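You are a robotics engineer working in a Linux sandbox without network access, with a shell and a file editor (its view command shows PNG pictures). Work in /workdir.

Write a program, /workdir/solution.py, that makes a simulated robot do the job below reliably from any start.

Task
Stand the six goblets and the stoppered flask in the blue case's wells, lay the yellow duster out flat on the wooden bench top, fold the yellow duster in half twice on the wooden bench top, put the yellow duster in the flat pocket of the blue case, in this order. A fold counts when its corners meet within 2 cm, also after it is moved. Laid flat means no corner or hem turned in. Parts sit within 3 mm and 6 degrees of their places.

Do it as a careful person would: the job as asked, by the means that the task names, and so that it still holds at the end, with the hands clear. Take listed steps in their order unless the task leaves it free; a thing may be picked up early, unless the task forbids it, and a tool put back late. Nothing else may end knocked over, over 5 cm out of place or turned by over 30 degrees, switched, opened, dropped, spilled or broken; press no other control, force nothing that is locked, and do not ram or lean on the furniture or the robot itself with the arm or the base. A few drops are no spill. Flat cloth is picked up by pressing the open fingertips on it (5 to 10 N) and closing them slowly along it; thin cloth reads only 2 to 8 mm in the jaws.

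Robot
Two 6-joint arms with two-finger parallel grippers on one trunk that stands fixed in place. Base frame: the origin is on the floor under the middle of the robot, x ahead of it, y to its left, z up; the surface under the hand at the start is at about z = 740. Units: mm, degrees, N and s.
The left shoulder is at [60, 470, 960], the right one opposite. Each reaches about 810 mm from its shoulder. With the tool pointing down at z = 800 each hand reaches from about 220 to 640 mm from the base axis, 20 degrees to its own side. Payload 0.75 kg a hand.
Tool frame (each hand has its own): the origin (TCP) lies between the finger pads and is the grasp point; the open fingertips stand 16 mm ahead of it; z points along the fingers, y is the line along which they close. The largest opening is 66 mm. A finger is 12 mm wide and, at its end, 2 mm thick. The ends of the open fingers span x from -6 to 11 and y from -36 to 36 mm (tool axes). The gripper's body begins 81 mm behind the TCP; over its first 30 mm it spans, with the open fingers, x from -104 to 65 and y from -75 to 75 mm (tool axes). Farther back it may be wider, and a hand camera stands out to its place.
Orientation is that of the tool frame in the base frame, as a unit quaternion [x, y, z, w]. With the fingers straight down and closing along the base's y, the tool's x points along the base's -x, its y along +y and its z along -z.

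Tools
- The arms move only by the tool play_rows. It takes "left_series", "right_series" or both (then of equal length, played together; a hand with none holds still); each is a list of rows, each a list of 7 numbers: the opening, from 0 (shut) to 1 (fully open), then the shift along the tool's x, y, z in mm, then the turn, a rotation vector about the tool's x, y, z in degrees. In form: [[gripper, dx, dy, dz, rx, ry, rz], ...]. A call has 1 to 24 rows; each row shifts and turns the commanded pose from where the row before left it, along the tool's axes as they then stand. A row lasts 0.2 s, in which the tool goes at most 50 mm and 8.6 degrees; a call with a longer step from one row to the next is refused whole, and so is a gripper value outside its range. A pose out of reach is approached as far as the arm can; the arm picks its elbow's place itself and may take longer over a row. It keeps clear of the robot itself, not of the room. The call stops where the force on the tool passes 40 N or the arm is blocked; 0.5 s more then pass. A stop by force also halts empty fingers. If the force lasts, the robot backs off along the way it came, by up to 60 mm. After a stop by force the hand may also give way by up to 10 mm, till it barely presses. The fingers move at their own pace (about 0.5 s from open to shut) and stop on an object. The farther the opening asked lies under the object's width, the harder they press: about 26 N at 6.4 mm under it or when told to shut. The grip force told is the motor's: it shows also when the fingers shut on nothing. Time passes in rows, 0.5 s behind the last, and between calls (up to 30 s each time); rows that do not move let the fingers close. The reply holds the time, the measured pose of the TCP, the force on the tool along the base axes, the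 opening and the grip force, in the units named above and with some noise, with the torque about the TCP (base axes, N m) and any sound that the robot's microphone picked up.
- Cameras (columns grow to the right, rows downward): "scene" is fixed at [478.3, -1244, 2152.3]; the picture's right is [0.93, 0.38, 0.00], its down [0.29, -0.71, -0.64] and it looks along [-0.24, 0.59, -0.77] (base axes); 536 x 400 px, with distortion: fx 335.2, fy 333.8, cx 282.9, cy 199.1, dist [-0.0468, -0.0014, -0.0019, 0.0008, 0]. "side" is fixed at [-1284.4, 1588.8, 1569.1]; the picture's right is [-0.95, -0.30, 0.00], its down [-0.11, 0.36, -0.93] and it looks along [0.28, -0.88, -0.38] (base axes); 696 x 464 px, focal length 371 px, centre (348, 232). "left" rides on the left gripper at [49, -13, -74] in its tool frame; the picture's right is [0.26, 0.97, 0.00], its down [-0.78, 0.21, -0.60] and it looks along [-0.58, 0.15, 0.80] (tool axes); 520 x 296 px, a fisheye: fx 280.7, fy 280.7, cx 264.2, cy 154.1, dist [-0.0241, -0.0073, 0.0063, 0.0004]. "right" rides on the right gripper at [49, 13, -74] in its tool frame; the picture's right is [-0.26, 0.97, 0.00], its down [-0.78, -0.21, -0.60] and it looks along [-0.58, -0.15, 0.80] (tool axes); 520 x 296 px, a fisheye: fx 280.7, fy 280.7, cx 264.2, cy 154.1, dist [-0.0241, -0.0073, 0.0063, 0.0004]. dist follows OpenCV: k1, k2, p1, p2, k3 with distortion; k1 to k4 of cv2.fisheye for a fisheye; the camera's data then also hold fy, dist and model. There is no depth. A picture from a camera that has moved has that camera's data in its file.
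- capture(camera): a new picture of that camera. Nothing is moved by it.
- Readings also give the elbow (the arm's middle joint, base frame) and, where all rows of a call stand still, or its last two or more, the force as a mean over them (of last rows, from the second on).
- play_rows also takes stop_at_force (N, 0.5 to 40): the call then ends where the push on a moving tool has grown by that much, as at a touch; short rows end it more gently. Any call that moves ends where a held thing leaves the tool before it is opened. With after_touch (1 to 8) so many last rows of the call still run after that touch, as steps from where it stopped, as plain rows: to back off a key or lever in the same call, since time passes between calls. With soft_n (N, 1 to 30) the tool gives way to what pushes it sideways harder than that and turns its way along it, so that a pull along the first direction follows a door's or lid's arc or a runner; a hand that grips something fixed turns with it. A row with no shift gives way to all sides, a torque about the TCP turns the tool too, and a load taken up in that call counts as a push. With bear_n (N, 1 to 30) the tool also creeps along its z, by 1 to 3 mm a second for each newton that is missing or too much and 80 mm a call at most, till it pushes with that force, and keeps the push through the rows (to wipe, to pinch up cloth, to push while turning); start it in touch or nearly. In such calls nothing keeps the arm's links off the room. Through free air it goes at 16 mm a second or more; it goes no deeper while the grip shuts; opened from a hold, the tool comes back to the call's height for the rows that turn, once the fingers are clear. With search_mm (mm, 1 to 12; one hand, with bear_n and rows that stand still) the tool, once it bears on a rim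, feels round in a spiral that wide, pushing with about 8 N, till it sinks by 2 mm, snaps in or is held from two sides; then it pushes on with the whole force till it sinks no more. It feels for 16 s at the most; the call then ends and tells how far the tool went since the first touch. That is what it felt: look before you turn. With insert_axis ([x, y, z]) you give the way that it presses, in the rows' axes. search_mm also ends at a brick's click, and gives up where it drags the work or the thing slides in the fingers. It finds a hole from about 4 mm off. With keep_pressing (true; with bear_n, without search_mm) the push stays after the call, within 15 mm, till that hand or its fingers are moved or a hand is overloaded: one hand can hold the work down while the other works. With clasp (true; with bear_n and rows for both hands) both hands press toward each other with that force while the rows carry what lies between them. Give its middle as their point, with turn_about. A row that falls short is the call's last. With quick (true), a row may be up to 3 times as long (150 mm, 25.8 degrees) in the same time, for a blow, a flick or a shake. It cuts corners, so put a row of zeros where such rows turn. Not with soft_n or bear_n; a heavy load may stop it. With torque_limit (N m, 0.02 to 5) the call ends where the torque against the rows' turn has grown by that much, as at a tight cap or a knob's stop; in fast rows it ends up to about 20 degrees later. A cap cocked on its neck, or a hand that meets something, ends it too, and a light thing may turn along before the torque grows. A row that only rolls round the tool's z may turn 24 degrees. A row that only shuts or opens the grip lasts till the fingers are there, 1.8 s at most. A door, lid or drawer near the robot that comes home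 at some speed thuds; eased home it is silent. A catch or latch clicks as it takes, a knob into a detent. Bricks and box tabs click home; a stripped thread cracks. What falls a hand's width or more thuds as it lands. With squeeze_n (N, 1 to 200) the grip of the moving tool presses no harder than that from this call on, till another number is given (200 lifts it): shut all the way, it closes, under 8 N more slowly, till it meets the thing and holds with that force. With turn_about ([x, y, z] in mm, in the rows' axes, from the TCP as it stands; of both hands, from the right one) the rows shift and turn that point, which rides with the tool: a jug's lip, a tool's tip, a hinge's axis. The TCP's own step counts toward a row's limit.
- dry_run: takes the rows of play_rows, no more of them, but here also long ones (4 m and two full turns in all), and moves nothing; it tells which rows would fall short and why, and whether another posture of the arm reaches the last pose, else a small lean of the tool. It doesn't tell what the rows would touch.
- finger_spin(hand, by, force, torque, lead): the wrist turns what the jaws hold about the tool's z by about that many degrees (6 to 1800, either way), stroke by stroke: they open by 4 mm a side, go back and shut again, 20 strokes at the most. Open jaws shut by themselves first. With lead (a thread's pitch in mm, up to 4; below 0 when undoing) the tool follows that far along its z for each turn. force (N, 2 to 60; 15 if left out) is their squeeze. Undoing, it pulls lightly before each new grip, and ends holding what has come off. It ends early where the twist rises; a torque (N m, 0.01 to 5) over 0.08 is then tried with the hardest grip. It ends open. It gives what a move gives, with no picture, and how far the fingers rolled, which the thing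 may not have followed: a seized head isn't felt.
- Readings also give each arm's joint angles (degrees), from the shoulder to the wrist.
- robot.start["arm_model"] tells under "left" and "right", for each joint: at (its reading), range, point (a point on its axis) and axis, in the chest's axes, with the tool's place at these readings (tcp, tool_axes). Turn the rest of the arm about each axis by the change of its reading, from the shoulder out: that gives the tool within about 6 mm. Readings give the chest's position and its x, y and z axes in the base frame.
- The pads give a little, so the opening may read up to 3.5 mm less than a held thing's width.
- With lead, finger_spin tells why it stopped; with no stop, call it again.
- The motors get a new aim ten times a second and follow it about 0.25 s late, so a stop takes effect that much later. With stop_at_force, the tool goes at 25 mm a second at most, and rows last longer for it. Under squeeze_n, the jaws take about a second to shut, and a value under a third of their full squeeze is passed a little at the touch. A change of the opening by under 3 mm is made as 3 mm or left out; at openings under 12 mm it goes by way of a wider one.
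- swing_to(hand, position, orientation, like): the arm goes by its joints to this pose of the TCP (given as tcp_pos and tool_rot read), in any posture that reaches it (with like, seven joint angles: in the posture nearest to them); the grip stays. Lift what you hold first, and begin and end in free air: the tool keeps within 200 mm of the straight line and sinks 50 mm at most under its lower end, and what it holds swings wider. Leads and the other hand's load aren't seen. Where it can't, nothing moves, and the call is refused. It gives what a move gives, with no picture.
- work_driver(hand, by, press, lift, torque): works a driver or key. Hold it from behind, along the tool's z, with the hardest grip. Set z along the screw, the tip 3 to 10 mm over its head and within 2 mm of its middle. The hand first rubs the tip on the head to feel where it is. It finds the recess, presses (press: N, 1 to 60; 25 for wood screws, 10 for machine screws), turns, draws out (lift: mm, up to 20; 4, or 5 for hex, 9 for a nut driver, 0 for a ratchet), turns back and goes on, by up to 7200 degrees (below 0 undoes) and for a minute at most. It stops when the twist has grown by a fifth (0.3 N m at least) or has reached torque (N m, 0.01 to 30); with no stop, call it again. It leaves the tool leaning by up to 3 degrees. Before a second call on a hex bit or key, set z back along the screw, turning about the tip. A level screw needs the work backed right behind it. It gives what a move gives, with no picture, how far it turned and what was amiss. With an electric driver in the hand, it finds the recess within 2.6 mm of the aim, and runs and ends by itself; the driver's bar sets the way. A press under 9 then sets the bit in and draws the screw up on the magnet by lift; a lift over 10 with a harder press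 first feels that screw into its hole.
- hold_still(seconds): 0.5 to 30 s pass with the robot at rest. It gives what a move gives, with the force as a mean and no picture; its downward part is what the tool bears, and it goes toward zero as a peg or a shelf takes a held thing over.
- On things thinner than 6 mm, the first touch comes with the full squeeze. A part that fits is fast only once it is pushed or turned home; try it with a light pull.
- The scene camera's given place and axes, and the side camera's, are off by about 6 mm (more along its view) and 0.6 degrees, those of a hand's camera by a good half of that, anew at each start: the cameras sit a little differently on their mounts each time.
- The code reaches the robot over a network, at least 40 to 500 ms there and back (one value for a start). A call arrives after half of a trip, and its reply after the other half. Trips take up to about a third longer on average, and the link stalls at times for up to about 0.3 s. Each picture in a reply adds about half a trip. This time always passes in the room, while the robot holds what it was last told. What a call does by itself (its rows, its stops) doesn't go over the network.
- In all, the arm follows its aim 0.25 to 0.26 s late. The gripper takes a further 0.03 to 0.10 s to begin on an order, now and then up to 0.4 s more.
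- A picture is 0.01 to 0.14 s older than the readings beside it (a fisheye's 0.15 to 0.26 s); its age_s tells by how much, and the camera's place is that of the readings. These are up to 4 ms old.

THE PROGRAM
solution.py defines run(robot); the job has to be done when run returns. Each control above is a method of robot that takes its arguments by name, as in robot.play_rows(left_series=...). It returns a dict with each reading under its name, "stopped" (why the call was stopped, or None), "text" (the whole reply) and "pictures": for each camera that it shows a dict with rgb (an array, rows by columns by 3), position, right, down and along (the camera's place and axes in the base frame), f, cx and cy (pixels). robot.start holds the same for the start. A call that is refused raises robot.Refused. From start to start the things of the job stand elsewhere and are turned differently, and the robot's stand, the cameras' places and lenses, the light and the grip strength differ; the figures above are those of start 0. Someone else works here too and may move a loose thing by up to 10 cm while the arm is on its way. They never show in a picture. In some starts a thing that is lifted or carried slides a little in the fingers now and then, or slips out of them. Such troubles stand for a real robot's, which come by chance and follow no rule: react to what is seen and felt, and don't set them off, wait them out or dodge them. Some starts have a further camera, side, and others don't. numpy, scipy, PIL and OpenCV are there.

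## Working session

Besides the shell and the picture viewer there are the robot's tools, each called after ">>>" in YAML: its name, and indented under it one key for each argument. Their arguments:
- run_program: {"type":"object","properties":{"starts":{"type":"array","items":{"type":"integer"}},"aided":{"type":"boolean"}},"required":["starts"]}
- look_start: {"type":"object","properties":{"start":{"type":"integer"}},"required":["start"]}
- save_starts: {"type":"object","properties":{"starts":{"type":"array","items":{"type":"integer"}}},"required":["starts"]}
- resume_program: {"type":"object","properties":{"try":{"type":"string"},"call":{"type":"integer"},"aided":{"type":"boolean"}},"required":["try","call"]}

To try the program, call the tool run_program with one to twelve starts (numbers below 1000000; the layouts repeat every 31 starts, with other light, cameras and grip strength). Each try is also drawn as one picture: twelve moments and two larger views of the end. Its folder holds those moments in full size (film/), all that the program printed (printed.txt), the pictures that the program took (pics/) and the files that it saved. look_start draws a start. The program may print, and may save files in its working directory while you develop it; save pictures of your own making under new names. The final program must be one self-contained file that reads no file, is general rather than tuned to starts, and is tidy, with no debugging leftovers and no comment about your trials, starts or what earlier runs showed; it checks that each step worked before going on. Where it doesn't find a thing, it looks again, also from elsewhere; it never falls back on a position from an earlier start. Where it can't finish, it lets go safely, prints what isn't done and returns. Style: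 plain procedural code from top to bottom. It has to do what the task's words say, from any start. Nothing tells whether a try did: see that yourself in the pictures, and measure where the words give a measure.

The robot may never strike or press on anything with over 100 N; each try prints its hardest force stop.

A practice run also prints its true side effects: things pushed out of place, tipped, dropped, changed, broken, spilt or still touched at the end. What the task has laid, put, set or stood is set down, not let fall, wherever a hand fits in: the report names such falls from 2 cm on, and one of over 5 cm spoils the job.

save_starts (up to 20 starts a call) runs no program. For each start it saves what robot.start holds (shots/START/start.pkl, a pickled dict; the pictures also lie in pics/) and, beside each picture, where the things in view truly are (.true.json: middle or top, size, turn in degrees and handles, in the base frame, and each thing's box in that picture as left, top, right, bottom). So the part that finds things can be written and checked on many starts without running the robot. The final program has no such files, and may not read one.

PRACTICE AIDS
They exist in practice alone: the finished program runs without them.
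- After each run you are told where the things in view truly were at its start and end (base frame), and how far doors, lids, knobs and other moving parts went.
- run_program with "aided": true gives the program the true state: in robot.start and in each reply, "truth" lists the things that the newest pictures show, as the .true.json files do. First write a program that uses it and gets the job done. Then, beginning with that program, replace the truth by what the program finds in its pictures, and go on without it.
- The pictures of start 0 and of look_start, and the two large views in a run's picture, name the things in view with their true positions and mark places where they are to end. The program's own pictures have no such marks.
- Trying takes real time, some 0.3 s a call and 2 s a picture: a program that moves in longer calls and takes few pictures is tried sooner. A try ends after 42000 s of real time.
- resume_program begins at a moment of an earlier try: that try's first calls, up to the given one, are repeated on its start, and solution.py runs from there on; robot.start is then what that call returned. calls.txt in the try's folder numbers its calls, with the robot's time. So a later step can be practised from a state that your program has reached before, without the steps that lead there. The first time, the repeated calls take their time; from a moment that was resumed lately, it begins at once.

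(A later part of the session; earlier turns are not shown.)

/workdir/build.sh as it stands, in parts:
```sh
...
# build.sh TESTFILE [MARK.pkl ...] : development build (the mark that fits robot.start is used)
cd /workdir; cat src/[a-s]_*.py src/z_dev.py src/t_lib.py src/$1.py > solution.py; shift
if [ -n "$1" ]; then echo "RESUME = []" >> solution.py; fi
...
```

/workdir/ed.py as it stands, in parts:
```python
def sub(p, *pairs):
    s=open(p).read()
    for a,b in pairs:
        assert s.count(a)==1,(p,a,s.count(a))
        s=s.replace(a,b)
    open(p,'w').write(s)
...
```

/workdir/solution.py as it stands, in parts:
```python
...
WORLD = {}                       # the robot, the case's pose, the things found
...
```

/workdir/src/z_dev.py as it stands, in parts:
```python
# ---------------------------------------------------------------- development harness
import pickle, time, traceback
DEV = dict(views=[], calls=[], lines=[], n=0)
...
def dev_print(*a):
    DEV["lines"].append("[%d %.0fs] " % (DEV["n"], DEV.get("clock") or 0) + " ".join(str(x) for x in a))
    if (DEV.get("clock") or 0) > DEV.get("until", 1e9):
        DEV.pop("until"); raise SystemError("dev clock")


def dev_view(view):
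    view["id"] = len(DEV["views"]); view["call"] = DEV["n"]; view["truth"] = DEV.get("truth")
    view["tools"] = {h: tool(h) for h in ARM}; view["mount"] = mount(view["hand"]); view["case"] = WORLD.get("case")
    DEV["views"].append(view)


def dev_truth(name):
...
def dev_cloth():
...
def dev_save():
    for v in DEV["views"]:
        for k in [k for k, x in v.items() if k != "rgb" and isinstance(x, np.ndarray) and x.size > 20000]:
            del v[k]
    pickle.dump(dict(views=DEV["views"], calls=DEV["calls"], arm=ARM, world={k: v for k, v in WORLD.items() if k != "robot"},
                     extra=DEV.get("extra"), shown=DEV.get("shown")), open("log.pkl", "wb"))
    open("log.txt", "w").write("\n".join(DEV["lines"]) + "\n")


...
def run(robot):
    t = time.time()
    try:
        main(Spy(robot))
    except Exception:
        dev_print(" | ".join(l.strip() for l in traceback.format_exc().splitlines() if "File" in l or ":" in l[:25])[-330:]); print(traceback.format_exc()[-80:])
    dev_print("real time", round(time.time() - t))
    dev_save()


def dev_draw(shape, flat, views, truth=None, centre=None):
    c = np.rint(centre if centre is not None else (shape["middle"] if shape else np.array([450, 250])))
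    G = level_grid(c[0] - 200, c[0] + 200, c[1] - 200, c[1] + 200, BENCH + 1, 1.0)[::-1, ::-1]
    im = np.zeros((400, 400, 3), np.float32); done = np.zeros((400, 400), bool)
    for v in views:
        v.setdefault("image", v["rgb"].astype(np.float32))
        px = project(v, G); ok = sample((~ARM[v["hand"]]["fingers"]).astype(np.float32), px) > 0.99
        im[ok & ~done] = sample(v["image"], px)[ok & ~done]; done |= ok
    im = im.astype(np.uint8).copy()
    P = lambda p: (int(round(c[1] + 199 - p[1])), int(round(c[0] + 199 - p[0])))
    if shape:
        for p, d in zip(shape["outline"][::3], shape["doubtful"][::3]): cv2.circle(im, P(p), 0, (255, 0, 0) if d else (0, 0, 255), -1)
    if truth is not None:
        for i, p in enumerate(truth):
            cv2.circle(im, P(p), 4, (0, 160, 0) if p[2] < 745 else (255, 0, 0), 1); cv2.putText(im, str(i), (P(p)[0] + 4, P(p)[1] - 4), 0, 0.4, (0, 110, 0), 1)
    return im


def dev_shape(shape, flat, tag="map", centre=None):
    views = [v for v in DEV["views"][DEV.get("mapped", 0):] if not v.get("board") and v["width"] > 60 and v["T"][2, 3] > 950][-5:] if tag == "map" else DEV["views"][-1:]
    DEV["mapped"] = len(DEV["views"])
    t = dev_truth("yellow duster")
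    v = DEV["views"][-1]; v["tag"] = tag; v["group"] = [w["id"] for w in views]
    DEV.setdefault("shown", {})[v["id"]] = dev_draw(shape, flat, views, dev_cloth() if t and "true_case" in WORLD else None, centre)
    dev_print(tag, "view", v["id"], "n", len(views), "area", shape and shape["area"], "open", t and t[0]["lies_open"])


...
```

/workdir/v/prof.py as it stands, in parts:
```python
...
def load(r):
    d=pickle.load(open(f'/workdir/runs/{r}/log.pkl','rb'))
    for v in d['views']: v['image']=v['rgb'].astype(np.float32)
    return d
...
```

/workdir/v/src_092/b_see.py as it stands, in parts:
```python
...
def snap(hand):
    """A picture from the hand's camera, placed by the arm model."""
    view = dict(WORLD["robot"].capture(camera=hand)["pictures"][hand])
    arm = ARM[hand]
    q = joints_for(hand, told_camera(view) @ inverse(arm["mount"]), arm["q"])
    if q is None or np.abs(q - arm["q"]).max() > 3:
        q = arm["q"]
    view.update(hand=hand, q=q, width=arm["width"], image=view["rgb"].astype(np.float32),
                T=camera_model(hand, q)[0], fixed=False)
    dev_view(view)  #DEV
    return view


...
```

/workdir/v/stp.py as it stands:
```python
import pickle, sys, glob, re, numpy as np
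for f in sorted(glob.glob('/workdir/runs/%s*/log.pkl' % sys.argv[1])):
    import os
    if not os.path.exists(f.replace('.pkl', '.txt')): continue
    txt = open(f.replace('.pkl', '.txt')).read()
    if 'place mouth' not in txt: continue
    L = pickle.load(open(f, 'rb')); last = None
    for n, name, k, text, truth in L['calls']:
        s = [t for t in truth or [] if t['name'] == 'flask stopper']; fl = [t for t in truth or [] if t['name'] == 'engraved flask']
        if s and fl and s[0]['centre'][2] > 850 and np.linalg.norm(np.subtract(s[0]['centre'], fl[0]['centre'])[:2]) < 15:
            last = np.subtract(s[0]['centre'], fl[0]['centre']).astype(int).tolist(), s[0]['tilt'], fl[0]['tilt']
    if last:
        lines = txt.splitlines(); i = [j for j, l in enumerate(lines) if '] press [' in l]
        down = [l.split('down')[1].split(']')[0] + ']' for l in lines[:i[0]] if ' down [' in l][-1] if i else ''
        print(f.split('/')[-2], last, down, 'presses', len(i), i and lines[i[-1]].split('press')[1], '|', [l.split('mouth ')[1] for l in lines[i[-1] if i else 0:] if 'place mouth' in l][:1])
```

```bash
cd /workdir && cat src/f_flat.py
```

```text
# ---------------------------------------------------------------- laying the duster out

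# Where the hanging duster's lowest corner is to be for each hand to reach it from below.
CORNER_PLACE = {"left": np.array([380.0, -15.0, 1095.0]), "right": np.array([380.0, 80.0, 1110.0])}
FULL_DROP = 275.0                # of the lowest corner under the hand, at least, when that holds the opposite one
INSET = np.array([64.0, 32.0])   # of a pinch along and from a hem: nearer to the corner, its crease would curl that

# How far the hands are ahead of the lower hem, and how high, while hanging cloth comes to lie on the bench.
LAYING = np.array([(0, 258), (37, 226), (86, 188), (158, 122), (218, 58), (242, 30), (290, 22)])


def take_heap(shape, attempt):
    """Pinch the cloth well inside the place that stands out farthest; after a miss, nearer to its middle."""
    for count in range(4):
        way = shape["outline"][np.argmax(np.linalg.norm(shape["outline"] - shape["middle"], axis=1))] - shape["middle"]
        best = shape["middle"] + max(length(way) - 80 - 20 * count, 0) * unit(way)
        spots = map_points(np.argwhere(shape["patch"])[::53])
        spots = spots[np.argsort([length(spot - best) + 4 * max(26 - depth_in(shape, spot), 0) for spot in spots])]
        poses = (pinch_pose("left", spot, nearest_yaw("left", spot, heading(way) + twist + 45 * attempt + 70 * count))
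                 for spot, twist in product(spots[spots[:, 0] > BENCH_EDGE + 22], (0, 45, 90)))
        T = next((T for T in poses if T is not None), None)
        if T is None:
            raise Trouble("the duster lies out of reach")
        if pinch("left", T):
            return
        let_go(["left"])
        shape = find_duster()
    raise Trouble("the pinches missed")


def swing_paths(hand, T, q):
    """Paths that bring this hand from T, under the other one, to its side with the cloth between them; or None."""
    other, apart = OTHER[hand], tip_of(OTHER[hand]) - carry(T, FINGERTIP)
    span, y = length(apart) - 20, board_side() + 30
    lower = wheel(T, held_at(hand, (320, y) if hand == "right" else (350, y + span), 400, -90 * SIDE[hand]))
    yaws = (-50, np.interp(span, (200, 300), (0, -90))) if other == "left" else (60, 90)
    roll, upper = stance(tool(other))[5] if other == "right" else 0, []
    for P, k in zip(lower, np.linspace(0, 1, len(lower) + 1)[1:]):
        tip = carry(P, FINGERTIP) + span * unit((1 - k) * unit(apart) + k * SIDE[other] * np.array([0.1, 1, 0]))
        held = held_at(other, tip[:2], min(tip[2], tip_of(other)[2]) - BENCH, np.interp(k, (0, 1), yaws))
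        upper.append(rolled(held, (1 - k) * roll))
    paths = {hand: joint_path(hand, lower, q), other: None if any(P is None for P in upper) else joint_path(other, upper)}
    return None if None in paths.values() else paths


def facing(hand, hold, normal, asides, tilts):
    """Poses that come at a place of hanging cloth from below with a finger on each face, and how awkward each is."""
    for aside, tilt in product(asides, tilts):
        yaw = bearing(hand, hold) - SIDE[hand] * aside
        x, y, z = aimed(yaw, tilt).T @ normal
        for roll in {wrapped(2 * heading((y, -x))) / 2 + flip for flip in (0, 180, -180)}:
            if abs(roll) < 125:
                yield 40 * abs(z) - tilt / 2 + abs(roll) / 4 + abs(aside - 50) / 5, tool_at(hold, yaw, tilt, roll)


def corner_grips(hand, tip, hems):
    hold = tip + 28 * unit(unit(hems[0] + hems[1]) + 0.7 * UP)
    return [(cost, T, FULL) for cost, T in facing(hand, hold, unit(np.cross(*hems)), (40, 50, 60), range(150, 99, -10))]


def leeway(T, opening, sheet):
    """By how much fingers that come to T miss the cloth, with the part at their tips between them and the rest outside."""
    x, y, z = np.moveaxis(carry(inverse(T), sheet.reshape(-1, 3)).reshape(sheet.shape) - FINGERTIP, -1, 0)
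    own = np.abs(HEM - HEM[(x * x + y * y / 4 + z * z).min(0).argmin()]) < 45
    beside = np.maximum(np.maximum(0.44 * z - 6 - x, x - 6 + 0.25 * z), z)
    room = np.where(own, opening / 2 - np.abs(y), np.abs(y) - opening / 2 - np.clip(2 - 0.38 * z, 2, 27))
    return min(np.maximum(room, beside).min(), 18 - np.hypot(x, z + 10)[:, own].min(), 14)


def hem_grips(hand, tip, outlines, top):
    """Grips on one hem of the hanging duster, a hand's width from its lowest corner."""
    fits, grips = fit_cone(outlines, tip, top), []
    sheets = fits[:, None] + np.arange(0, 61, 12)[:, None, None] * unit(top - fits)[:, None]
    for k in np.flatnonzero((np.abs(HEM) > 65) & (np.abs(HEM) < 115)):
        hem, up = fits[0], unit(top - fits[0, k])
        normal, seen = unit(np.cross(hem[k + 1] - hem[k - 1], up)), min(backing(hem[k], outlines, tip), 3)
        for aside in (-6, 0, 6) if seen > 1 else ():
            poses = facing(hand, hem[k] + 27 * up + aside * normal, normal, (25, 40, 55, 70), range(160, 109, -10))
            for (cost, T), opening in product(poses, (36, 52)):
                room = np.mean([leeway(T, opening, sheet) for sheet in sheets])
                if room > 2:
                    grips.append((cost / 8 - room - 3 * seen + abs(abs(HEM[k]) - 95) / 8, T, opening))
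    return grips


def clamp_plan(hand, grips):
    """For the best of these grips that the arm can make: its opening, the way there, and the swing after it."""
    for _, T, opening in sorted(grips, key=lambda grip: grip[0]):
        before = shifted(T, -100 * T[:3, 2])
        path = joint_path(hand, wheel(tool(hand), before) + line(before, T, 14))
        if path and min(q[4] for q in path) > 15 and clearance(hand, before, FULL) > 20:
            swing = swing_paths(hand, T, path[-1])
            if swing:
                dev_print("clamp", hand, stance(T).round(), "cost", round(_, 1), "of", round(min(g[0] for g in grips), 1), "opening", opening); DEV["grip"] = T, opening  #DEV
                return opening, path, swing
    return None


def take_lowest(hand, by_corner, by_hem=False):
    """With the duster hanging from the other hand, clamp its lowest corner or a hem beside it, and bring the hands level.

    Tells whether the clamp is on a hem."""
    other, place = OTHER[hand], CORNER_PLACE[hand]
    top = place + (325 if by_corner else 260) * UP
    lead({other: [raised(other, tool(other), max(BENCH + 380 - tip_of(other)[2], 0))]}, speed=28)
    for attempt in range(5):
        top[2], twist = min(top[2], 1440), (0, 30, -30)[attempt % 3]
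        poses = (held_at(other, top[:2], top[2] - BENCH - lower, -50 * SIDE[other] + twist) for lower in range(0, 120, 15))
        T = next((T for T in poses if T is not None), None)
        lead({other: [rolled(T, 2 * twist if other == "right" else 0)]}, speed=25, rest=8)
        corner = lowest_corner(hand, tip_of(other), place[2], FULL_DROP if by_corner and attempt < 3 else 60)
        if not corner:
            top[2] += 40 * (-1) ** attempt
            continue
        tip, hems, outlines = corner
        by_hem = by_hem and attempt < 3
        plan = clamp_plan(hand, hem_grips(hand, tip, outlines, tip_of(other)) if by_hem else corner_grips(hand, tip, hems))
        if not plan:
            top += np.clip(place - tip, -60, 60)
            continue
        opening, way, swing = plan
        set_grip(hand, opening)
        if not follow({hand: way}, rest=2) and clamp(hand):
            dev_print("clamped", ARM[hand]["width"], "span", round(length(tip_of(other) - tip_of(hand))), "corners in tool", sorted(carry(inverse(tool(hand)), dev_now()).round().tolist(), key=length)[:2])  #DEV
            if follow(swing) or not all(map(holds_cloth, ARM)):
                raise Trouble("the hands could not be brought level")
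            return by_hem
        set_grip(hand, opening)
        follow({hand: way[::-1]})
    raise Trouble("the hanging duster's lowest corner was missed")


def trailing_corner(shape):
    """The right angle that fits the draped duster's near end: misfit, heading of its hem toward the right hand, and tip."""
    points = shape["outline"][~shape["doubtful"] & (shape["outline"][:, 0] > BENCH_EDGE + 6)]
    points, fits = points[np.linalg.norm(points - points[np.argmin(points @ toward(-15)[:2])], axis=1) < 110], []
    for angle in range(-93, -20, 3):
        local = points @ turn(2, angle)[:2, :2]
        fits.append(((local - local.min(0)).min(1).mean(), angle, turn(2, angle)[:2, :2] @ local.min(0)))
    return min(fits, key=lambda fit: fit[0])


def take_third_corner(span):
    """The duster hangs doubled between opposite corners: draw it onto the bench over the near edge, and move the left
    hand to the upper of the two corners that trail. Tells whether it holds there."""
    y = board_side() + 45
    stations = [(200, 300, 225, 300), (200, 150, 225, 150), (300, 135, 330, 125), (400, 60, 490, 45)]
    lead({"right": [held_at("right", (x, y), height, 85) for x, height, _, _ in stations],
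          "left": [held_at("left", (far, y + np.sqrt((span - 12) ** 2 - (far - x) ** 2)), height, -90) for x, _, far, height in stations]}, speed=22)
    dev_now("draped")  #DEV
    let_go(["left"], rise=110)
    lead({"right": [held_at("right", (428, y - 30), 70, 85)]})         # this takes up the hem's slack and makes room
    for inset in (INSET, INSET + 14):
        shape = shape_from(glance(box_round((BENCH_EDGE + 95, y + 165), 210), twist=45))
        dev_shape(shape, None, "glance")  #DEV
        if shape is None or shape["doubtful"].mean() > 0.9:
            return False
        misfit, angle, tip = trailing_corner(shape)
        dev_print("apex", tip.round(), angle, "slack", round(misfit, 1)); dev_report("")  #DEV
        spot = tip + turn(2, angle)[:2, :2] @ inset
        poses = (pinch_pose("left", spot, angle + off, tilt) for off, tilt in product((0, -7, 7, 14), (0, 8, 14, 20)))
        T = next((T for T in poses if T is not None and min(hands_apart("left", raised("left", T, up)) for up in range(0, 180, 34)) > 18), None)
        dev_print("third", spot.round(), T is not None and stance(T).round(), round(depth_in(shape, spot)))  #DEV
        if misfit > 5 or T is None or depth_in(shape, spot) < 22 or spot[0] < BENCH_EDGE + 25:
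            return False
        if pinch("left", T):
            return True
        let_go(["left"], rise=110)
    return False


def held_line(span, x, height, aside=0.0):
    y = board_side() + np.interp(x, (300, 550), (55, 42)) + aside
    return {"right": held_at("right", (x, y), height, 88, 34 if span < 225 else 10),
            "left": held_at("left", (x, y + span), height, -90)}


def sweep(stations, span, speed=20.0):
    """Lead the held hem through stations (x, height, and perhaps a shift to the left) in one smooth move."""
    lines = [held_line(span, *station) for station in stations]
    lead({hand: [poses[hand] for poses in lines] for hand in ARM}, speed)


def hang():
    """Lift the duster clear of the bench with both hands and draw it taut; returns the span."""
    span = length(tip_of("left") - tip_of("right")) - 15
    sweep([(340, 200), (340, 330)], span)
    return stretch()


def lay_flat():
    """Hang the duster by the two held corners and draw it down flat toward the robot."""
    span = length(tip_of("left") - tip_of("right"))
    start = next((x for x in range(540, 400, -4) if all(held_line(span, x, h)["right"] is not None for h in (300, 258))), 400)
    sweep([(start, 300)], span)
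    play({hand: still_rows(hand, 4) for hand in ARM})
    sweep([(max(start - ahead, 225), height) for ahead, height in LAYING], span)
    let_go(list(ARM))


def spread(shape, attempt):
    """Hand over hand, get hold of two neighbouring corners, and lay the duster out by them.

    Held by a corner and by a hem beside the opposite one, it hangs doubled with a third corner standing out alone."""
    take_heap(shape, attempt)
    take_lowest("right", False)
    for count in range(6):
        let_go(["left"], rise=40)
        park("left")
        dev_mark("corner")  #DEV
        if take_lowest("left", True, by_hem=count != 2):
            if take_third_corner(stretch()) and 0.58 * DUSTER < hang() < 0.9 * DUSTER:
                dev_now("hung")  #DEV
                lay_flat()
                return park("right")
        else:
            let_go(["right"], rise=40)
            park("right")
            take_lowest("right", True)
    raise Trouble("no two neighbouring corners were found")


def sides_of(frame):
    return np.linalg.norm(np.roll(frame, -1, 0) - frame, axis=1)


def dents_of(shape, frame):
    """How far the outline stays short of each corner of its frame."""
    return np.array([np.linalg.norm(shape["outline"] - corner, axis=1).min() for corner in frame])


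def lies_flat(shape, slack=0.0):
    """Whether the outline is a full square, with no corner or hem missing."""
    frame = frame_of(shape)
    hollow = max(cv2.pointPolygonTest(frame.astype(np.float32), tuple(point), True) for point in shape["outline"][::4])
    dev_print("flat?", round(shape["area"]), "sides", sides_of(frame).round(), "dents", dents_of(shape, frame).round(1), "hollow", round(hollow, 1), "doubt", shape["doubtful"].sum())  #DEV
    return (shape["area"] > 0.955 * DUSTER ** 2 - 150 * slack and sides_of(frame).min() > DUSTER - 11 - slack / 2
            and max(dents_of(shape, frame).max(), hollow) < 7.5 + slack)


def full_square(shape):
    """The square of the duster's size that holds its outline and touches most of it: its middle and its axes."""
    points, fits = shape["outline"][::3], []
    for angle in range(90):
        axes = turn(2, angle)[:2, :2]
        local = points @ axes
        for middle in product(*zip(local.min(0) + DUSTER / 2, local.max(0) - DUSTER / 2)):
            inside = DUSTER / 2 - np.abs(local - middle).max(1)
            fits.append((np.exp(-(inside / 3) ** 2).sum() - np.sum(inside < -8), axes @ middle, axes))
    return max(fits, key=lambda fit: fit[0])[1:]


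def tuck_of(shape, count):
    """The middle of the duster's full square, the way from there to the largest part that is tucked under, its depth,
    and how far from the middle it ends."""
    middle, axes = full_square(shape)
    rim = box_round((0, 0), DUSTER) @ axes.T
    lack = np.array([max(-depth_in(shape, middle + point), 0) for point in rim])
    if lack.max() < 7:
        return middle, axes @ toward(90 * count + 45)[:2], 0, 0.68 * DUSTER
    part = (np.linalg.norm(rim - rim[lack.argmax()], axis=1) < 190) & (lack > 0.3 * lack.max())
    folds = shape["outline"][cdist(middle + rim[part], shape["outline"]).argmin(1)] - middle
    way = unit(lack[part] @ (rim[part] - folds))
    dev_print("lack", round(lack.max()), "at", rim[lack.argmax()].round(), "way", round(heading(way)), "ends", round(np.min((2 * folds - rim[part]) @ way)))  #DEV
    return middle, way, lack.max(), np.min((2 * folds - rim[part]) @ way)


def scrape(shape, way, end):
    """Let what is turned in hang over the bench's near edge, and draw it back so that the edge unfolds it."""
    middle, axes = full_square(shape)
    home = np.array([BENCH_EDGE + 12 + np.max((shape["outline"] - middle) @ way), board_side() + 250])
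    for _ in range(4):
        swivel = np.clip(wrapped(180 - heading(way)), -60, 60)
        if abs(swivel) < 20 and middle[0] < home[0] + 45:
            break
        slide(shape, home + (abs(swivel) > 59) * np.array([60, 0]) - middle, swivel)
        shape = survey(box_round(home, 340))
        if shape is None:
            return
        before, (middle, axes) = heading(axes[:, 0]), full_square(shape)
        way = turn(2, swivel + wrapped(4 * (heading(axes[:, 0]) - before - swivel)) / 4)[:2, :2] @ way
    reach, held = DUSTER / 2 * np.abs(way @ axes).sum(), max(end - 82, -100)
    out = reach - held - 28
    back = max(out - np.interp(reach, (0.55 * DUSTER, 0.7 * DUSTER), (30, 100)), 30)     # what then hangs cannot pull the rest down
    spot, edge = middle + held * way, np.array([BENCH_EDGE + 28, np.clip(middle[1], home[1] - 40, home[1] + 120)])
    dev_print("scrape out", round(out), "back", round(back), "held", round(held))  #DEV
    if drag(spot, edge - spot, wrapped(180 - heading(way)), opening=44, back=back):
        dev_now("over the edge")  #DEV
        drag(edge + (back + held + reach / 2, 0), np.array([out - back + 30, 0]))


def iron(shape):
    """Draw the duster along the bench, away from whatever is tucked under, till it lies flat or gets no better."""
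    areas, pulls = [], []
    while shape is not None and shape["area"] > 0.62 * DUSTER ** 2 and not lies_flat(shape, min(0.4 * len(areas), 2)):
        areas.append(shape["area"])
        if len(areas) > 14 or len(areas) > 7 and max(areas[-7:]) < max(areas[:-7]) + 400:
            break
        middle, way, depth, end = tuck_of(shape, len(areas))
        if end > -35 and sum(way @ pulled > 0.75 and areas[-1] < area + 1000 for pulled, area in pulls) > 1:
            scrape(shape, way, end)
            pulls, middle = [], free_middle()
        else:
            stroke = -np.clip(2.2 * depth + 25, 70, 165) * way
            low = (BENCH_EDGE - 10, board_side() + 15) - shape["outline"].min(0)
            high = (680, board_side() + 570) - shape["outline"].max(0)
            shift = np.clip(stroke, low, high)
            if shift @ unit(stroke) < min(0.7 * length(stroke), 70):       # too near the bench's edge or the board
                shift = np.clip(-1.2 * stroke, low, high)
            pulls.append((way, areas[-1]))
            slide(shape, shift, 0)
            middle = middle + shift
        shape = survey(box_round(middle, 340))
        dev_report("ironed")  #DEV
    return shape


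def find_duster():
    """Map the duster wherever it lies on the bench."""
    for offset in ((30, 0), (220, 50), (30, 250), (30, -280)):
        shape = survey(box_round(free_middle() + offset, 380))
        if shape is not None:
            return shape
    raise Trouble("the duster was not found on the bench")
```

```bash
cd /workdir && cat src/d_cloth_see.py | sed -n 150,280p; grep -n '"views"' src/[a-s]_*.py | cut -c1-200; /usr/bin/env python3 -c "
import solution,resource;print(resource.getrusage(0).ru_maxrss/1e3)"; ls -la runs/092_start31/log.pkl
```

```text
        if count == 0:
            points = shape["outline"] + (25 + 25 * shape["doubtful"][:, None]) * unit(shape["outline"] - shape["middle"])
            points = points[::20]
        else:
            points = box_round(hidden[np.argsort(np.linalg.norm(hidden - hidden[0], axis=1))[len(hidden) // 3]], 220)
    dev_shape(shape, flat)  #DEV
    return shape


def hanging_outline(view, top):
    """The outline of the duster hanging from `top`: the camera's place, a ray for each point, and which of them are hidden."""
    fingers = ARM[view["hand"]]["fingers"]
    axis = project(view, top - np.arange(60, 420, 20)[:, None] * UP)
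    near = cv2.polylines(np.zeros(fingers.shape, np.uint8), [axis.astype(np.int32)], False, 1, 290) > 0
    cloth = largest_patch((yellowness(view) > 0.9) & near & ~fingers)
    if cloth.sum() < 300:
        return None
    pixels = max(cv2.findContours(cloth.astype(np.uint8), cv2.RETR_EXTERNAL, cv2.CHAIN_APPROX_NONE)[0], key=len)[:, 0]
    hidden = grown(np.pad(fingers | ~near, 1, constant_values=True), 4)[pixels[:, 1] + 1, pixels[:, 0] + 1]
    return view["T"][:3, 3], rays(view, gaussian_filter1d(pixels.astype(float), 1.0, axis=0, mode="wrap")), hidden


def low_points(eye, sights, hidden):
    """Where such an outline points down: the camera's place, the ray there, and one along either side."""
    inward = unit(np.roll(sights, 10, 0) - sights) + unit(np.roll(sights, -10, 0) - sights)
    pointed = inward[:, 2] * np.linalg.norm(inward, axis=1)
    lows = np.flatnonzero((pointed == maximum_filter1d(pointed, 25, mode="wrap")) & (pointed > 0.25) & ~hidden)
    return [np.array([eye, *sights[np.array([k, k - 26, k + 26]) % len(sights)]]) for k in lows[np.argsort(sights[lows, 2])][:4]]


def meeting_point(lows):
    squares = [np.eye(3) - np.outer(low[1], low[1]) for low in lows]
    return np.linalg.solve(sum(squares), sum(square @ low[0] for square, low in zip(squares, lows)))


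def hems_at(lows):
    """The directions of the two hems that meet in a corner, from its outline in several pictures."""
    fits = []
    for swaps in product((0, 1), repeat=len(lows) - 1):
        hems, misfit = [], 0
        for side in (0, 1):
            edges = [(low[1], low[2 + (side ^ swap)]) for low, swap in zip(lows, (0, *swaps))]
            _, sizes, axes = np.linalg.svd([unit(np.cross(*edge)) for edge in edges])
            hems.append(axes[2] * np.sign(axes[2] @ sum(b - a for a, b in edges)))
            misfit += sizes[2]
        fits.append((misfit + 0.15 * abs(hems[0] @ hems[1]), hems))
    return min(fits, key=lambda fit: fit[0])[1]


def lowest_corner(hand, top, height, drop):
    """Look from five sides at the duster hanging from `top`: its lowest corner, at least `drop` lower, the hems there
    and its outlines."""
    aim, outlines, seen, corners = np.r_[top[:2], height + 30], [], [], []
    for swing in (30, 10, -10, -30, -50):
        poses = [viewing_pose(hand, aim - lower * UP, bearing(hand, top) + SIDE[hand] * swing, tilt, 280)
                 for lower in (0, 30, 60, 120) for tilt in sorted(range(24, 79, 3), key=lambda t: abs(t - 54))]
        go(hand, first_reachable(hand, poses), grip=FULL, rest=3)
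        outlines.append(hanging_outline(snap(hand), top))
        seen.append(low_points(*outlines[-1]) if outlines[-1] else [])
        if seen[-1]:
            eye, ray = seen[-1][0][:2]
            aim[2] = np.clip(eye[2] + ray[2] * length((top - eye)[:2]), height - 70, height + 70) + 30
    for i, j in combinations(range(5), 2):
        for pair in product(seen[i], seen[j]) if j - i > 1 else ():
            spot = meeting_point(pair)
            misses = [[length(np.cross(spot - low[0], low[1])) for low in lows] for lows in seen]
            agreeing = [lows[int(np.argmin(miss))] for lows, miss in zip(seen, misses) if min(miss, default=9) < 3.5]
            if len(agreeing) > 2 and length((spot - top)[:2]) < 140 and top[2] - spot[2] > drop:
                corners.append((meeting_point(agreeing), agreeing))
    if not corners:
        return None
    tip, agreeing = min(corners, key=lambda corner: corner[0][2] - 6 * len(corner[1]))
    hems = hems_at(agreeing); c = dev_now(); k = None if c is None else np.linalg.norm(c - tip, axis=1).argmin()  #DEV
    dev_print("lowest", hand, tip.round(), "views", len(agreeing), "hang", round(top[2] - tip[2]), "angle", round(np.degrees(np.arccos(hems[0] @ hems[1]))), "" if c is None else ("c%d" % k, "err", (tip - c[k]).round(), "others", (np.sort(c[:, 2]) - tip[2]).round()))  #DEV
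    return tip, hems_at(agreeing), [outline for outline in outlines if outline]


def upright(sights, eye, tip):
    """Where rays meet the upright plane through `tip` that faces the eye: how far to the right of it, and above."""
    ahead = unit((tip - eye) * [1, 1, 0])
    points = eye - tip + sights * ((tip - eye) @ ahead / (sights @ ahead))[..., None]
    return points @ np.cross(ahead, UP), points[..., 2]


def widths_of(eye, sights, hidden, tip):
    """Where an outline ends to the left and right at each level over the tip; nan where that does not show."""
    (u, z), ends = upright(sights, eye, tip), np.full((2, len(LEVELS)), np.nan)
    for column, level in enumerate(LEVELS):
        at = np.flatnonzero((np.abs(z - level) < 1.2) & (np.abs(u) < 40 + level))
        if len(at):
            at = at[np.argsort(u[at])[[0, -1]]]
            ends[:, column] = np.where(hidden[at], np.nan, u[at])
    return ends


def cone_hems(shapes, tip, axis):
    """The hems of a duster that hangs as a cone. A shape is a shift of the tip, and the heading of each piece of hem."""
    fan = np.sign(HEM) * (np.pi / 4 - np.arctan(1 - np.abs(HEM) / DUSTER))
    trail = np.cumsum(np.diff(fan, prepend=fan[0]) * np.exp(1j * shapes[..., 3:]), -1)
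    trail -= trail[..., len(HEM) // 2, None]
    sides = unit(np.stack([trail.real, trail.imag, 0 * trail.real], -1) - unit(axis))
    return tip + axis + 12 * shapes[..., None, :3] + np.hypot(DUSTER, DUSTER - np.abs(HEM))[:, None] * sides


def fit_cone(outlines, tip, top):
    """The courses of the hems beside the lowest corner that fit the outlines best, for a duster held by a corner."""
    axis, widths = DUSTER * np.sqrt(2) * unit(top - tip), [widths_of(*outline, tip) for outline in outlines]
    chance, rows = np.random.default_rng(0), np.arange(24)
    shapes = np.radians(15 * rows)[:, None] * np.r_[0, 0, 0, np.ones(len(HEM))]
    for size in np.geomspace(0.5, 0.08, 60):
        noise = size * chance.normal(size=(len(rows), 30, len(HEM) + 4)) * (np.arange(30) > 0)[:, None]
        bends = np.cumsum(gaussian_filter1d(2 * noise[..., 4:] * (chance.random(noise[..., 4:].shape) < 0.15), 1.5), -1)
        bends += 0.4 * noise[..., 3:4] - np.take_along_axis(bends, chance.integers(7, len(HEM) - 7, (len(rows), 30, 1)), -1)
        trials = shapes[:, None] + np.concatenate([0.4 * noise[..., :3], bends], -1)
        hems, costs = cone_hems(trials, tip, axis), 6 * (np.diff(trials[..., 3:]) ** 2).sum(-1) + 6 * (trials[..., :3] ** 2).sum(-1)
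        for (eye, _, _), ends in zip(outlines, widths):
            (u, z), (top_u, top_z) = upright(hems[..., None, :] - eye, eye, tip), upright(tip + axis - eye, eye, tip)
            across, short = u + (top_u - u) * (LEVELS - z) / (top_z - z), 2 * np.maximum(z - LEVELS, 0)
            beyond = np.nan_to_num([ends[0] - (across + short).min(-2), (across - short).max(-2) - ends[1]])
            beyond *= np.where(beyond < 0, np.interp(LEVELS, (60, 90), (1, 0.3)), 1)     # outer turns of the cone may show there
            costs += np.log1p((beyond / 5) ** 2).sum((0, -1))
        shapes, misfits = trials[rows, costs.argmin(1)], costs.min(1)
    dev_print("cone", np.sort(misfits)[:6].round())  #DEV
    return cone_hems(shapes[[k for k in np.argsort(misfits)[:6] if misfits[k] < misfits.min() + 8]], tip, axis)


def backing(point, outlines, tip):
    """In how many of the outlines a point lies."""
    return sum(cdist([upright(point - eye, eye, tip)], np.stack(upright(sights, eye, tip), 1)).min() < 4.5 for eye, sights, _ in outlines)
src/d_cloth_see.py:223:    dev_print("lowest", hand, tip.round(), "views", len(agreeing), "hang", round(top[2] - tip[2]), "angle", round(np.degrees(np.arccos(hems[0] @ hems[1]))), "" if c is None else
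81.128
-rw-r--r-- 1 agent agent 129869755 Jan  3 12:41 runs/092_start31/log.pkl
```

```bash
cd /workdir && cat v/t1.py | head -40; grep -ln "log.pkl" *.py v/*.py *.sh | tr '\n' ' '; grep -n 'view\["[a-z_]*"\] *=[^=]\|view.setdefault\|in view\b\|dict(view\|\*\*view' src/[a-s]_*.py | grep -v "#DEV" | cut -c1-170
```

```text
from prof import *
import solution as S, glob
def setup(r):
    d=load(r)
    for h in ARM: ARM[h].update(d['arm'][h])
    WORLD.clear(); WORLD.update(d['world']); WORLD.setdefault('board',WORLD['case']); WORLD['misses']=[]; return d
def draw(v,things,s=1):
    im=cv2.resize(v['rgb'][:,:,::-1],None,fx=s,fy=s,interpolation=cv2.INTER_CUBIC).copy()
    for t in things:
        _,at,n,g=edges_in_view(v,t['kind'],t['T'])
        for p,k in zip(at,g): cv2.circle(im,tuple(np.rint((p+.5)*s-.5).astype(int)),0 if s<2 else 1,(255,0,0) if k else (255,255,0),-1)
    return im
KIND={'small goblet':'goblet','engraved flask':'flask','flask stopper':'stopper'}
if __name__=="__main__":
  for r in sorted(glob.glob('/workdir/runs/031*')):
    r=r.split('/')[-1]; d=setup(r); V=[v for v in d['views'] if v.get('tag')=='survey']
    DEV['lines'].clear(); t0=time.time()
    th=find_standing(V); dt=time.time()-t0
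    out=[]
    for t in d['extra']:
        if t.get('late') and not t['tilt'] and 'stop' not in t['name']:
            c=[x for x in th if x['kind']==KIND[t['name']] and length((x['T'][:3,3]-t['centre'])[:2])<10]
            out.append("%s %.2f"%((c[0]['T'][:2,3]-t['centre'][:2]).round(1),c[0]['share']) if c else 'MISS')
    print(r,len(th),'%.1fs'%dt,out); print('    rejected',sorted([float(l.split()[-1]) for l in DEV['lines'] if float(l.split()[-1])<=.36])[::-1][:6])
crop.py geo.py maps.py ortho.py show.py solution.py up.py v/at.py v/exm.py v/hang.py v/hm.py v/ids.py v/lyall.py v/prof.py v/sides.py v/stc.py v/stp.py v/t_hem.py v/twist.py src/b_see.py:167:    if "hidden" in view:
src/b_see.py:314:        view["board"] = True
src/g_set_see.py:23:    if "brass" not in view:
src/g_set_see.py:29:        view["brass"] = np.where(finger_shadow(view), np.nan, np.maximum(golden, glint) * (r > 0.95 * g)).astype(np.float32)
src/g_set_see.py:35:    if "warm" not in view:
src/g_set_see.py:39:        view["warm"] = (r > g) & (b < 1.02 * g) & ((r < 1.8 * g) | (b < 0.75 * g)) & ((board > 0) | (r < 120))
src/g_set_see.py:221:        view["brass"] = np.where(thing_shadow(view, things), np.nan, brassiness(view)).astype(np.float32)
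src/h_set.py:325:    view["hidden"] = thing_shadow(view, others + [dict(kind=kind, T=T)]) | finger_shadow(view)
```

```bash
cd /workdir && grep -n "def load" -A8 v/prof.py; grep -n "log.pkl" maps.py v/stp.py show.py | cut -c1-200; cat > /tmp/e.py <<'E'
from ed import *
sub('src/z_dev.py',
('''def dev_view(view):
''','''class DevView(dict):
    def __missing__(self, key):
        if key == "rgb": return np.fromfile("rgb.bin", np.uint8, 296 * 520 * 3, offset=self["id"] * 296 * 520 * 3).reshape(296, 520, 3)
        if key == "image": return self["rgb"].astype(np.float32)
        raise KeyError(key)


def dev_view(view):
    view = DevView(view)
    with open("rgb.bin", "ab" if DEV["views"] else "wb") as f: f.write(np.ascontiguousarray(view["rgb"], np.uint8).tobytes())
    for v in DEV["views"][:-3]:
        if "rgb" in v and sys.getrefcount(v) <= 4:
            for k in [k for k, x in v.items() if isinstance(x, np.ndarray) and x.size > 20000]: del v[k]
'''),
('''    DEV["views"].append(view)
''','''    DEV["views"].append(view)
    return view
'''),
('import pickle, time, traceback','import pickle, time, traceback, sys, resource'),
('''    DEV["lines"].append("[%d %.0fs] " % (DEV["n"], DEV.get("clock") or 0) + " ".join(str(x) for x in a))
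''','''    DEV["lines"].append("[%d %.0fs] " % (DEV["n"], DEV.get("clock") or 0) + " ".join(str(x) for x in a))
    if DEV.get("live"):
        with open("log.txt", "a") as f: f.write(DEV["lines"][-1] + "\\n")
'''),
('if k != "rgb" and isinstance(x','if isinstance(x'),
('''    t = time.time()
''','''    t = time.time(); DEV["live"] = True
'''),
('round(time.time() - t))','round(time.time() - t), "MB", resource.getrusage(0).ru_maxrss // 1000, "cpu", round(time.process_time()))'),
('''        v.setdefault("image", v["rgb"].astype(np.float32))
''',''),
('''[v["id"]] = dev_draw(shape, flat, views, dev_cloth() if t and "true_case" in WORLD else None, centre)''','''[v["id"]] = cv2.imencode(".jpg", dev_draw(shape, flat, views, dev_cloth() if t and "true_case" in WORLD else None, centre))[1]'''))
sub('src/b_see.py',('    dev_view(view)  #DEV','    view = dev_view(view)  #DEV'))
E
PYTHONPATH=. python3 /tmp/e.py; grep -n "shown" *.py v/*.py | grep -v "^solution" | cut -c1-220; grep -n "dev_view" src/*.py; ./build.sh t_full; cd /tmp && python3 - <<'E'
import sys; sys.path.insert(0,'/workdir')
import solution as S, numpy as np
S.tool=lambda h:0; S.mount=lambda h:0
keep=[]
for i in range(8):
    v=S.dev_view(dict(rgb=np.full((296,520,3),i,np.uint8),image=np.zeros((296,520,3)),hand='left'))
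    if i==1: keep.append(v)
print(['rgb' in v for v in S.DEV['views']], S.DEV['views'][2]['image'][0,0])
E
rm /tmp/rgb.bin
```

```text
4:def load(r):
5-    d=pickle.load(open(f'/workdir/runs/{r}/log.pkl','rb'))
6-    for v in d['views']: v['image']=v['rgb'].astype(np.float32)
7-    return d
8-def axis_of(t):
9-    return turn(2,t['yaw'])@turn(0,t['tilt'])@UP
10-def unwarp(v,c,a,H,R,s=7):
11-    e=unit(np.cross(a,c-v['T'][:3,3]))
12-    h,r=np.meshgrid(np.arange(H/2+6,-H/2-6,-1/s),np.arange(-R,R,1/s),indexing='ij')
maps.py:6:    L=pickle.load(open('/workdir/runs/%s/log.pkl'%r,'rb')); S=L.get('shown') or {}
v/stp.py:2:for f in sorted(glob.glob('/workdir/runs/%s*/log.pkl' % sys.argv[1])):
show.py:8:    run,ids=a.split(':'); L=pickle.load(open(f'runs/{run}/log.pkl','rb')); V=L['views']; S=L.get('shown') or {}
maps.py:6:    L=pickle.load(open('/workdir/runs/%s/log.pkl'%r,'rb')); S=L.get('shown') or {}
show.py:8:    run,ids=a.split(':'); L=pickle.load(open(f'runs/{run}/log.pkl','rb')); V=L['views']; S=L.get('shown') or {}
up.py:4:L=pickle.load(open('/workdir/runs/%s/log.pkl'%sys.argv[1],'rb')); V=L['views']; S=L.get('shown') or {}
v/at.py:9:    S=pickle.load(open(r+'/log.pkl','rb'))['shown']
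v/gl.py:15:        print('  ',off,size,tw,stance(T).round(),'first y shown',[int(40+20*np.argmax(o)) for o in ok],'last',[int(260-20*np.argmax(o[::-1])) for o in ok],round(hands_apart('left',T)))
v/ids.py:7:    s,ids=a.split(':'); S=pickle.load(open('/workdir/runs/%s_start%s/log.pkl'%(sys.argv[1],s),'rb'))['shown']
src/b_see.py:82:    view = dev_view(view)  #DEV
src/z_dev.py:43:def dev_view(view):
[False, True, False, False, True, True, True, True] [2. 2. 2.]
```

```bash
cd /workdir && cat > lg.py <<'E'
import pickle, os, numpy as np, cv2
def read(path):
    d=pickle.load(open(path,'rb')); f=os.path.dirname(path)+'/rgb.bin'
    if os.path.exists(f):
        M=np.memmap(f,np.uint8,'r').reshape(-1,296,520,3)
        for v in d['views']: v['rgb']=np.array(M[v['id']])
        d['shown']={k:cv2.imdecode(x,1) for k,x in (d.get('shown') or {}).items()}
    return d
E
cp lg.py v/lg.py; for f in maps.py show.py up.py v/at.py v/ids.py v/prof.py; do sed -i -E "s/pickle\.load\(open\((f?'[^']*log\.pkl'(%[a-z.]*(\[1\])?|%\([^)]*\))?|r\+'\/log\.pkl'),'rb'\)\)/__import__('lg').read(\1)/" $f; grep -c "lg').read" $f; done
sed -i 's/pickle.dump(dict(views=DEV\["views"\]/pickle.dump(dict(views=[dict(v) for v in DEV["views"]]/' src/z_dev.py
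sed -n 1,250p src/e_cloth.py | grep -v "#DEV"; grep -n "def frame_of" -A10 src/d_cloth_see.py
```

```text
1
1
1
1
1
1


# ---------------------------------------------------------------- handling the duster

DUSTER = 278.0                   # length of its sides
PINCH_OPENING = 36.0
POCKET_MIDDLE = np.array([-60.5, 0.0, POCKET])       # in the case's frame
POCKET_SIZE = np.array([181.0, 192.0])


def tip_of(hand):
    return carry(tool(hand), FINGERTIP)


def nearest_yaw(hand, spot, pleat):
    """Of the two yaws that make a pleat along `pleat`, the one that twists the wrist less."""
    ahead = bearing(hand, spot)
    return ahead + wrapped(2 * (pleat - ahead)) / 2


def tool_at(tip, yaw, tilt, roll=0.0):
    R = aimed(yaw, tilt) @ turn(2, roll)
    return pose(np.asarray(tip) - R @ FINGERTIP, R)


def rolled(T, angle):
    return None if T is None else T @ pose((0, 0, 0), turn(2, angle))


def stance(T):
    """A pose as the fingertips' place, its yaw, its tilt and its roll."""
    tilt = np.degrees(np.arccos(np.clip(-T[2, 2], -1, 1)))
    yaw = heading(T[:, 2]) if tilt > 20 else heading(T[:, 1]) - 90
    return np.r_[carry(T, FINGERTIP), wrapped(yaw), tilt, heading(aimed(yaw, tilt).T @ T[:3, 0])]


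def wheel(A, B):
    """Poses from A to B with the fingertips going straight, while yaw, tilt and roll each change evenly."""
    return [tool_at(s[:3], *s[3:]) for s in np.linspace(stance(A), stance(B), 25)[1:]]


def tips_at(hand, spot, height, yaw, tilt=0.0):
    """The pose with the fingertips `height` over a spot of the bench, tilted as far as the reach needs."""
    for t in np.arange(tilt, 91, 2.0):
        T = tool_at((spot[0], spot[1], BENCH + height), yaw, t)
        if reachable(hand, T) and reachable(hand, shifted(T, 8 * toward(bearing(hand, spot)))):
            return T
    return None


def leaning(hand, spot, height, yaw):
    """As tips_at, but leaning away from the shoulder whatever the yaw."""
    ahead = bearing(hand, spot)
    for lean in np.arange(0, 91, 2.0):
        T = tool_at((spot[0], spot[1], BENCH + height), ahead, lean, ahead - yaw)
        if reachable(hand, T) and reachable(hand, shifted(T, 8 * toward(ahead))):
            return T
    return None


def held_at(hand, spot, height, yaw, tilt=34.0):
    """The pose for holding cloth over a spot: at `height`, or as much higher as the case needs.

    The right hand is tilted by at least `tilt`, which keeps its bracket from the left hand."""
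    ahead = bearing(hand, spot)
    if hand == "right":
        slack = np.interp(length(np.asarray(spot) - shoulder(hand)[:2]), (660, 750), (28, 3)) * np.interp(height, (420, 600), (1, 0))
        yaw = np.clip(yaw, ahead - slack, ahead + slack)
    for more in range(0, 150, 5):
        T = tips_at(hand, spot, height + more, yaw, tilt) if hand == "right" else leaning(hand, spot, height + more, yaw)
        if T is not None and clearance(hand, T, 0) > 9:
            return T
    return None


def board_side():
    """How far to the left the board reaches."""
    return float(carry(WORLD["board"], [[-165, 107, 0], [165, 107, 0]])[:, 1].max())


def holds_cloth(hand):
    return ARM[hand]["grip"] == 0 and ARM[hand]["width"] > 0.7


def lead(tracks, speed=20.0, **options):
    """Lead the hands through their lists of poses in one smooth move, and check that they keep their hold."""
    paths, poses = {hand: [] for hand in tracks}, {hand: tool(hand) for hand in tracks}
    holders = [hand for hand in ARM if holds_cloth(hand)]
    for goals in zip(*tracks.values()):
        goals = dict(zip(tracks, goals))
        if any(T is None or true_joints(hand, T, USUAL) is None for hand, T in goals.items()):
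            raise Trouble("the duster is out of reach")
        n = max(len(line(poses[hand], T, speed)) for hand, T in goals.items())
        for hand, T in goals.items():
            q = paths[hand][-1] if paths[hand] else ARM[hand]["q"]
            paths[hand] += (joint_path(hand, line(poses[hand], T, n=n), q)
                            or list(np.linspace(q, true_joints(hand, T, q), n + 1)[1:]))
        poses = goals
    why = follow(paths, **options)
    if holders and (why or not all(map(holds_cloth, holders))):
        raise Trouble(why or "the duster slipped out")


def pocket_places(points):
    """Places as they lie from the pocket's middle, along the case's axes."""
    return (points - carry(WORLD["case"], POCKET_MIDDLE)[:2]) @ WORLD["case"][:2, :2]


def pinch_pose(hand, spot, yaw, tilt=0.0):
    """The pose for a pinch, on the bench or in the pocket, if the arm reaches it and keeps clear there."""
    packed = np.all(np.abs(pocket_places(spot)) < POCKET_SIZE / 2)
    T = tips_at(hand, spot, POCKET + 8 - BENCH if packed else 4, yaw, tilt)
    if T is None or T[2, 2] > -0.7 or clearance(hand, shifted(T, (4 if packed else -4) * UP), PINCH_OPENING) < 7:
        return None
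    return T


def downward(T, force):
    return dict(bear_n=force, insert_axis=(T[:3, :3].T @ -UP).tolist())


def press_on(hand, T):
    """Set the open fingertips on the cloth and keep them pressing there."""
    far = length(tool(hand)[:2, 3] - T[:2, 3]) > 60
    if (far and go(hand, raised(hand, T, np.clip(tool(hand)[2, 3] - T[2, 3], 60, 170)), grip=PINCH_OPENING)
            or go(hand, raised(hand, T, 40), grip=PINCH_OPENING) or move(hand, T, speed=14)):
        raise Trouble("the way to the duster is not free")
    play({hand: still_rows(hand, 6)}, keep_pressing=True, **downward(T, 6))


def gather(hand, T):
    """Close the pressing fingertips along the cloth and lift a little. Tells whether they hold it."""
    for _ in range(3):
        widths = np.r_[np.arange(ARM[hand]["width"] - 4, 0, -4), 0, 0, 0]
        if not play({hand: [[w / FULL, 0.05 * (-1) ** k, 0, 0, 0, 0, 0] for k, w in enumerate(widths)]}, **downward(T, 6)):
            break
    ARM[hand]["grip"] = 0.0
    move(hand, raised(hand, T, 14), speed=12)
    anchor(hand)
    return holds_cloth(hand)


def pinch(hand, T):
    press_on(hand, T)
    return gather(hand, T)


def let_go(hands, rise=70.0):
    for hand in hands:
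        ARM[hand]["grip"] = 30.0
    play({hand: still_rows(hand, 2) for hand in hands})
    lead({hand: [raised(hand, tool(hand), rise)] for hand in hands}, speed=18)


def drag(spot, shift, swivel=0.0, opening=56.0, across=False, back=0.0):
    """Press the left fingertips on the cloth and draw it along the bench, turning it by `swivel`, and then `back` from the robot."""
    yaw = nearest_yaw("left", spot, (90 if across else heading(shift)) - swivel / 2)
    T, end = pinch_pose("left", spot, yaw), pinch_pose("left", spot + shift, yaw + swivel)
    if T is None or end is None:
        return False
    if go("left", raised("left", T, 45), grip=opening) or move("left", T, speed=14):
        raise Trouble("the way to the duster is not free")
    press = downward(T, 3)
    trace("left", [T] * 5 + line(T, end, n=int(min(max(length(shift) / 10, abs(swivel) / 4) + 1, 17))), rest=1, **press)
    miss = gap(end, tool("left")) * (1, 1, 0, 0, 0, 1)
    if length(miss[:2]) > 5:
        trace("left", line(tool("left"), nudged(tool("left"), 0.7 * miss), n=3), rest=1, **press)
    if back:
        trace("left", line(tool("left"), shifted(tool("left"), (back, 0, 0)), n=int(back / 10) + 1), rest=1, **press)
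    move("left", raised("left", tool("left"), 45), speed=16)
    anchor("left")
    return True


def slide(shape, shift, swivel):
    """Shift and turn the flat duster, pulling it where it follows by itself."""
    middle, way = shape["middle"], unit(shift)
    aside = np.clip(107 ** 2 * np.radians(swivel) / max(length(shift), 1), -85, 85) * np.array([way[1], -way[0]])
    for ahead, share in product((135, 110, 85, 65, 45, 25, 0), (1, 0.6, 0.2)):
        arm = ahead * way + share * aside
        moved = shift + turn(2, swivel)[:2, :2] @ arm - arm
        if (depth_in(shape, middle + arm) > 36 and min(0, moved[0]) + (middle + arm)[0] > BENCH_EDGE + 25
                and drag(middle + arm, moved, swivel)):
            return


def stretch():
    """Draw the left hand outward till the cloth between the hands is taut; returns the span."""
    for _ in range(3):
        before = tip_of("left")
        outward = unit((before - tip_of("right")) * [1, 1, 0])
        play({"left": still_rows("left", 16)}, bear_n=2, insert_axis=(tool("left")[:3, :3].T @ outward).tolist())
        if length(tip_of("left") - before) < 25:
            break
    span = length(tip_of("left") - tip_of("right"))
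    lead({"left": [shifted(tool("left"), -12 * outward)]})
    anchor("left")
    return span


def clamp(hand):
    ARM[hand]["grip"] = 0.0
    play({hand: [[width / FULL, 0, 0, 0, 0, 0, 0] for width in (54, 42, 30, 18, 6, 0, 0) if width < ARM[hand]["width"]]})
    return holds_cloth(hand)


def free_middle():
    """The middle of the free part of the bench."""
    return np.array([420.0, board_side() + 225])


def point_down(hand):
    """Bring a hand, however its wrist is turned, to its own side of the free bench with the fingers slanting down."""
    spot = (320, board_side() + 30) if hand == "right" else (350, board_side() + 330)
    goal = held_at(hand, spot, 400, -90 * SIDE[hand])
    for _ in range(3):
        anchor(hand)
        if not follow({hand: joint_path(hand, wheel(tool(hand), goal)) or joint_line(hand, true_joints(hand, goal, USUAL))}):
            return


def withdraw(hand):
    """Open a hand wherever it is, and take it up and aside."""
    set_grip(hand, 40 if tip_of(hand)[2] < RIM + 30 else FULL)
    if tool(hand)[2, 2] > 0:
        point_down(hand)
    elif tip_of(hand)[2] < 950:
        go(hand, raised(hand, tool(hand), 960 - tip_of(hand)[2]))
    park(hand)


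def put_duster_down():
    """Whichever hand holds the duster lowers it onto the bench; both hands go clear."""
    holder = next((hand for hand in ARM if holds_cloth(hand)), "left")
    withdraw(OTHER[holder])
    x, y, z = tip_of(holder)
    if holds_cloth(holder) and (z > BENCH + 45 or y < board_side() or x < BENCH_EDGE + 30):
        if z < BENCH + 330:
            go(holder, raised(holder, tool(holder), BENCH + 330 - z))
        point_down(holder)
        stations = ((360, 250, 360), (420, 240, 200), (520, 220, 40)) if holder == "left" else ((290, 100, 360), (320, 90, 180), (370, 60, 50))
        for x, y, height in stations:
            go(holder, held_at(holder, (x, board_side() + y), height, -75 * SIDE[holder]))
    withdraw(holder)
92:def frame_of(shape):
93-    """The four-sided figure that fits the duster's outline: its corners, anticlockwise from the near right."""
94-    points = shape["outline"][~shape["doubtful"] & (shape["outline"][:, 0] > BENCH_EDGE + 6)]
95-    corners = cv2.boxPoints(cv2.minAreaRect(shape["outline"].astype(np.float32))).astype(float)
96-    corners = corners[np.argsort([(heading(c - corners.mean(0)) + 180) % 360 for c in corners])]
97-    for reach in (22, 10, 5):
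98-        lines = []
99-        for a, b in zip(corners, np.roll(corners, -1, 0)):
100-            along = (points - a) @ (b - a) / length(b - a) ** 2
101-            near = points[(along > 0.1) & (along < 0.9) & (np.abs(cross2(unit(b - a), points - a)) < reach)]
102-            lines.append(fit_line(near) if len(near) > 0.3 * length(b - a) else (a, unit(b - a)))
```

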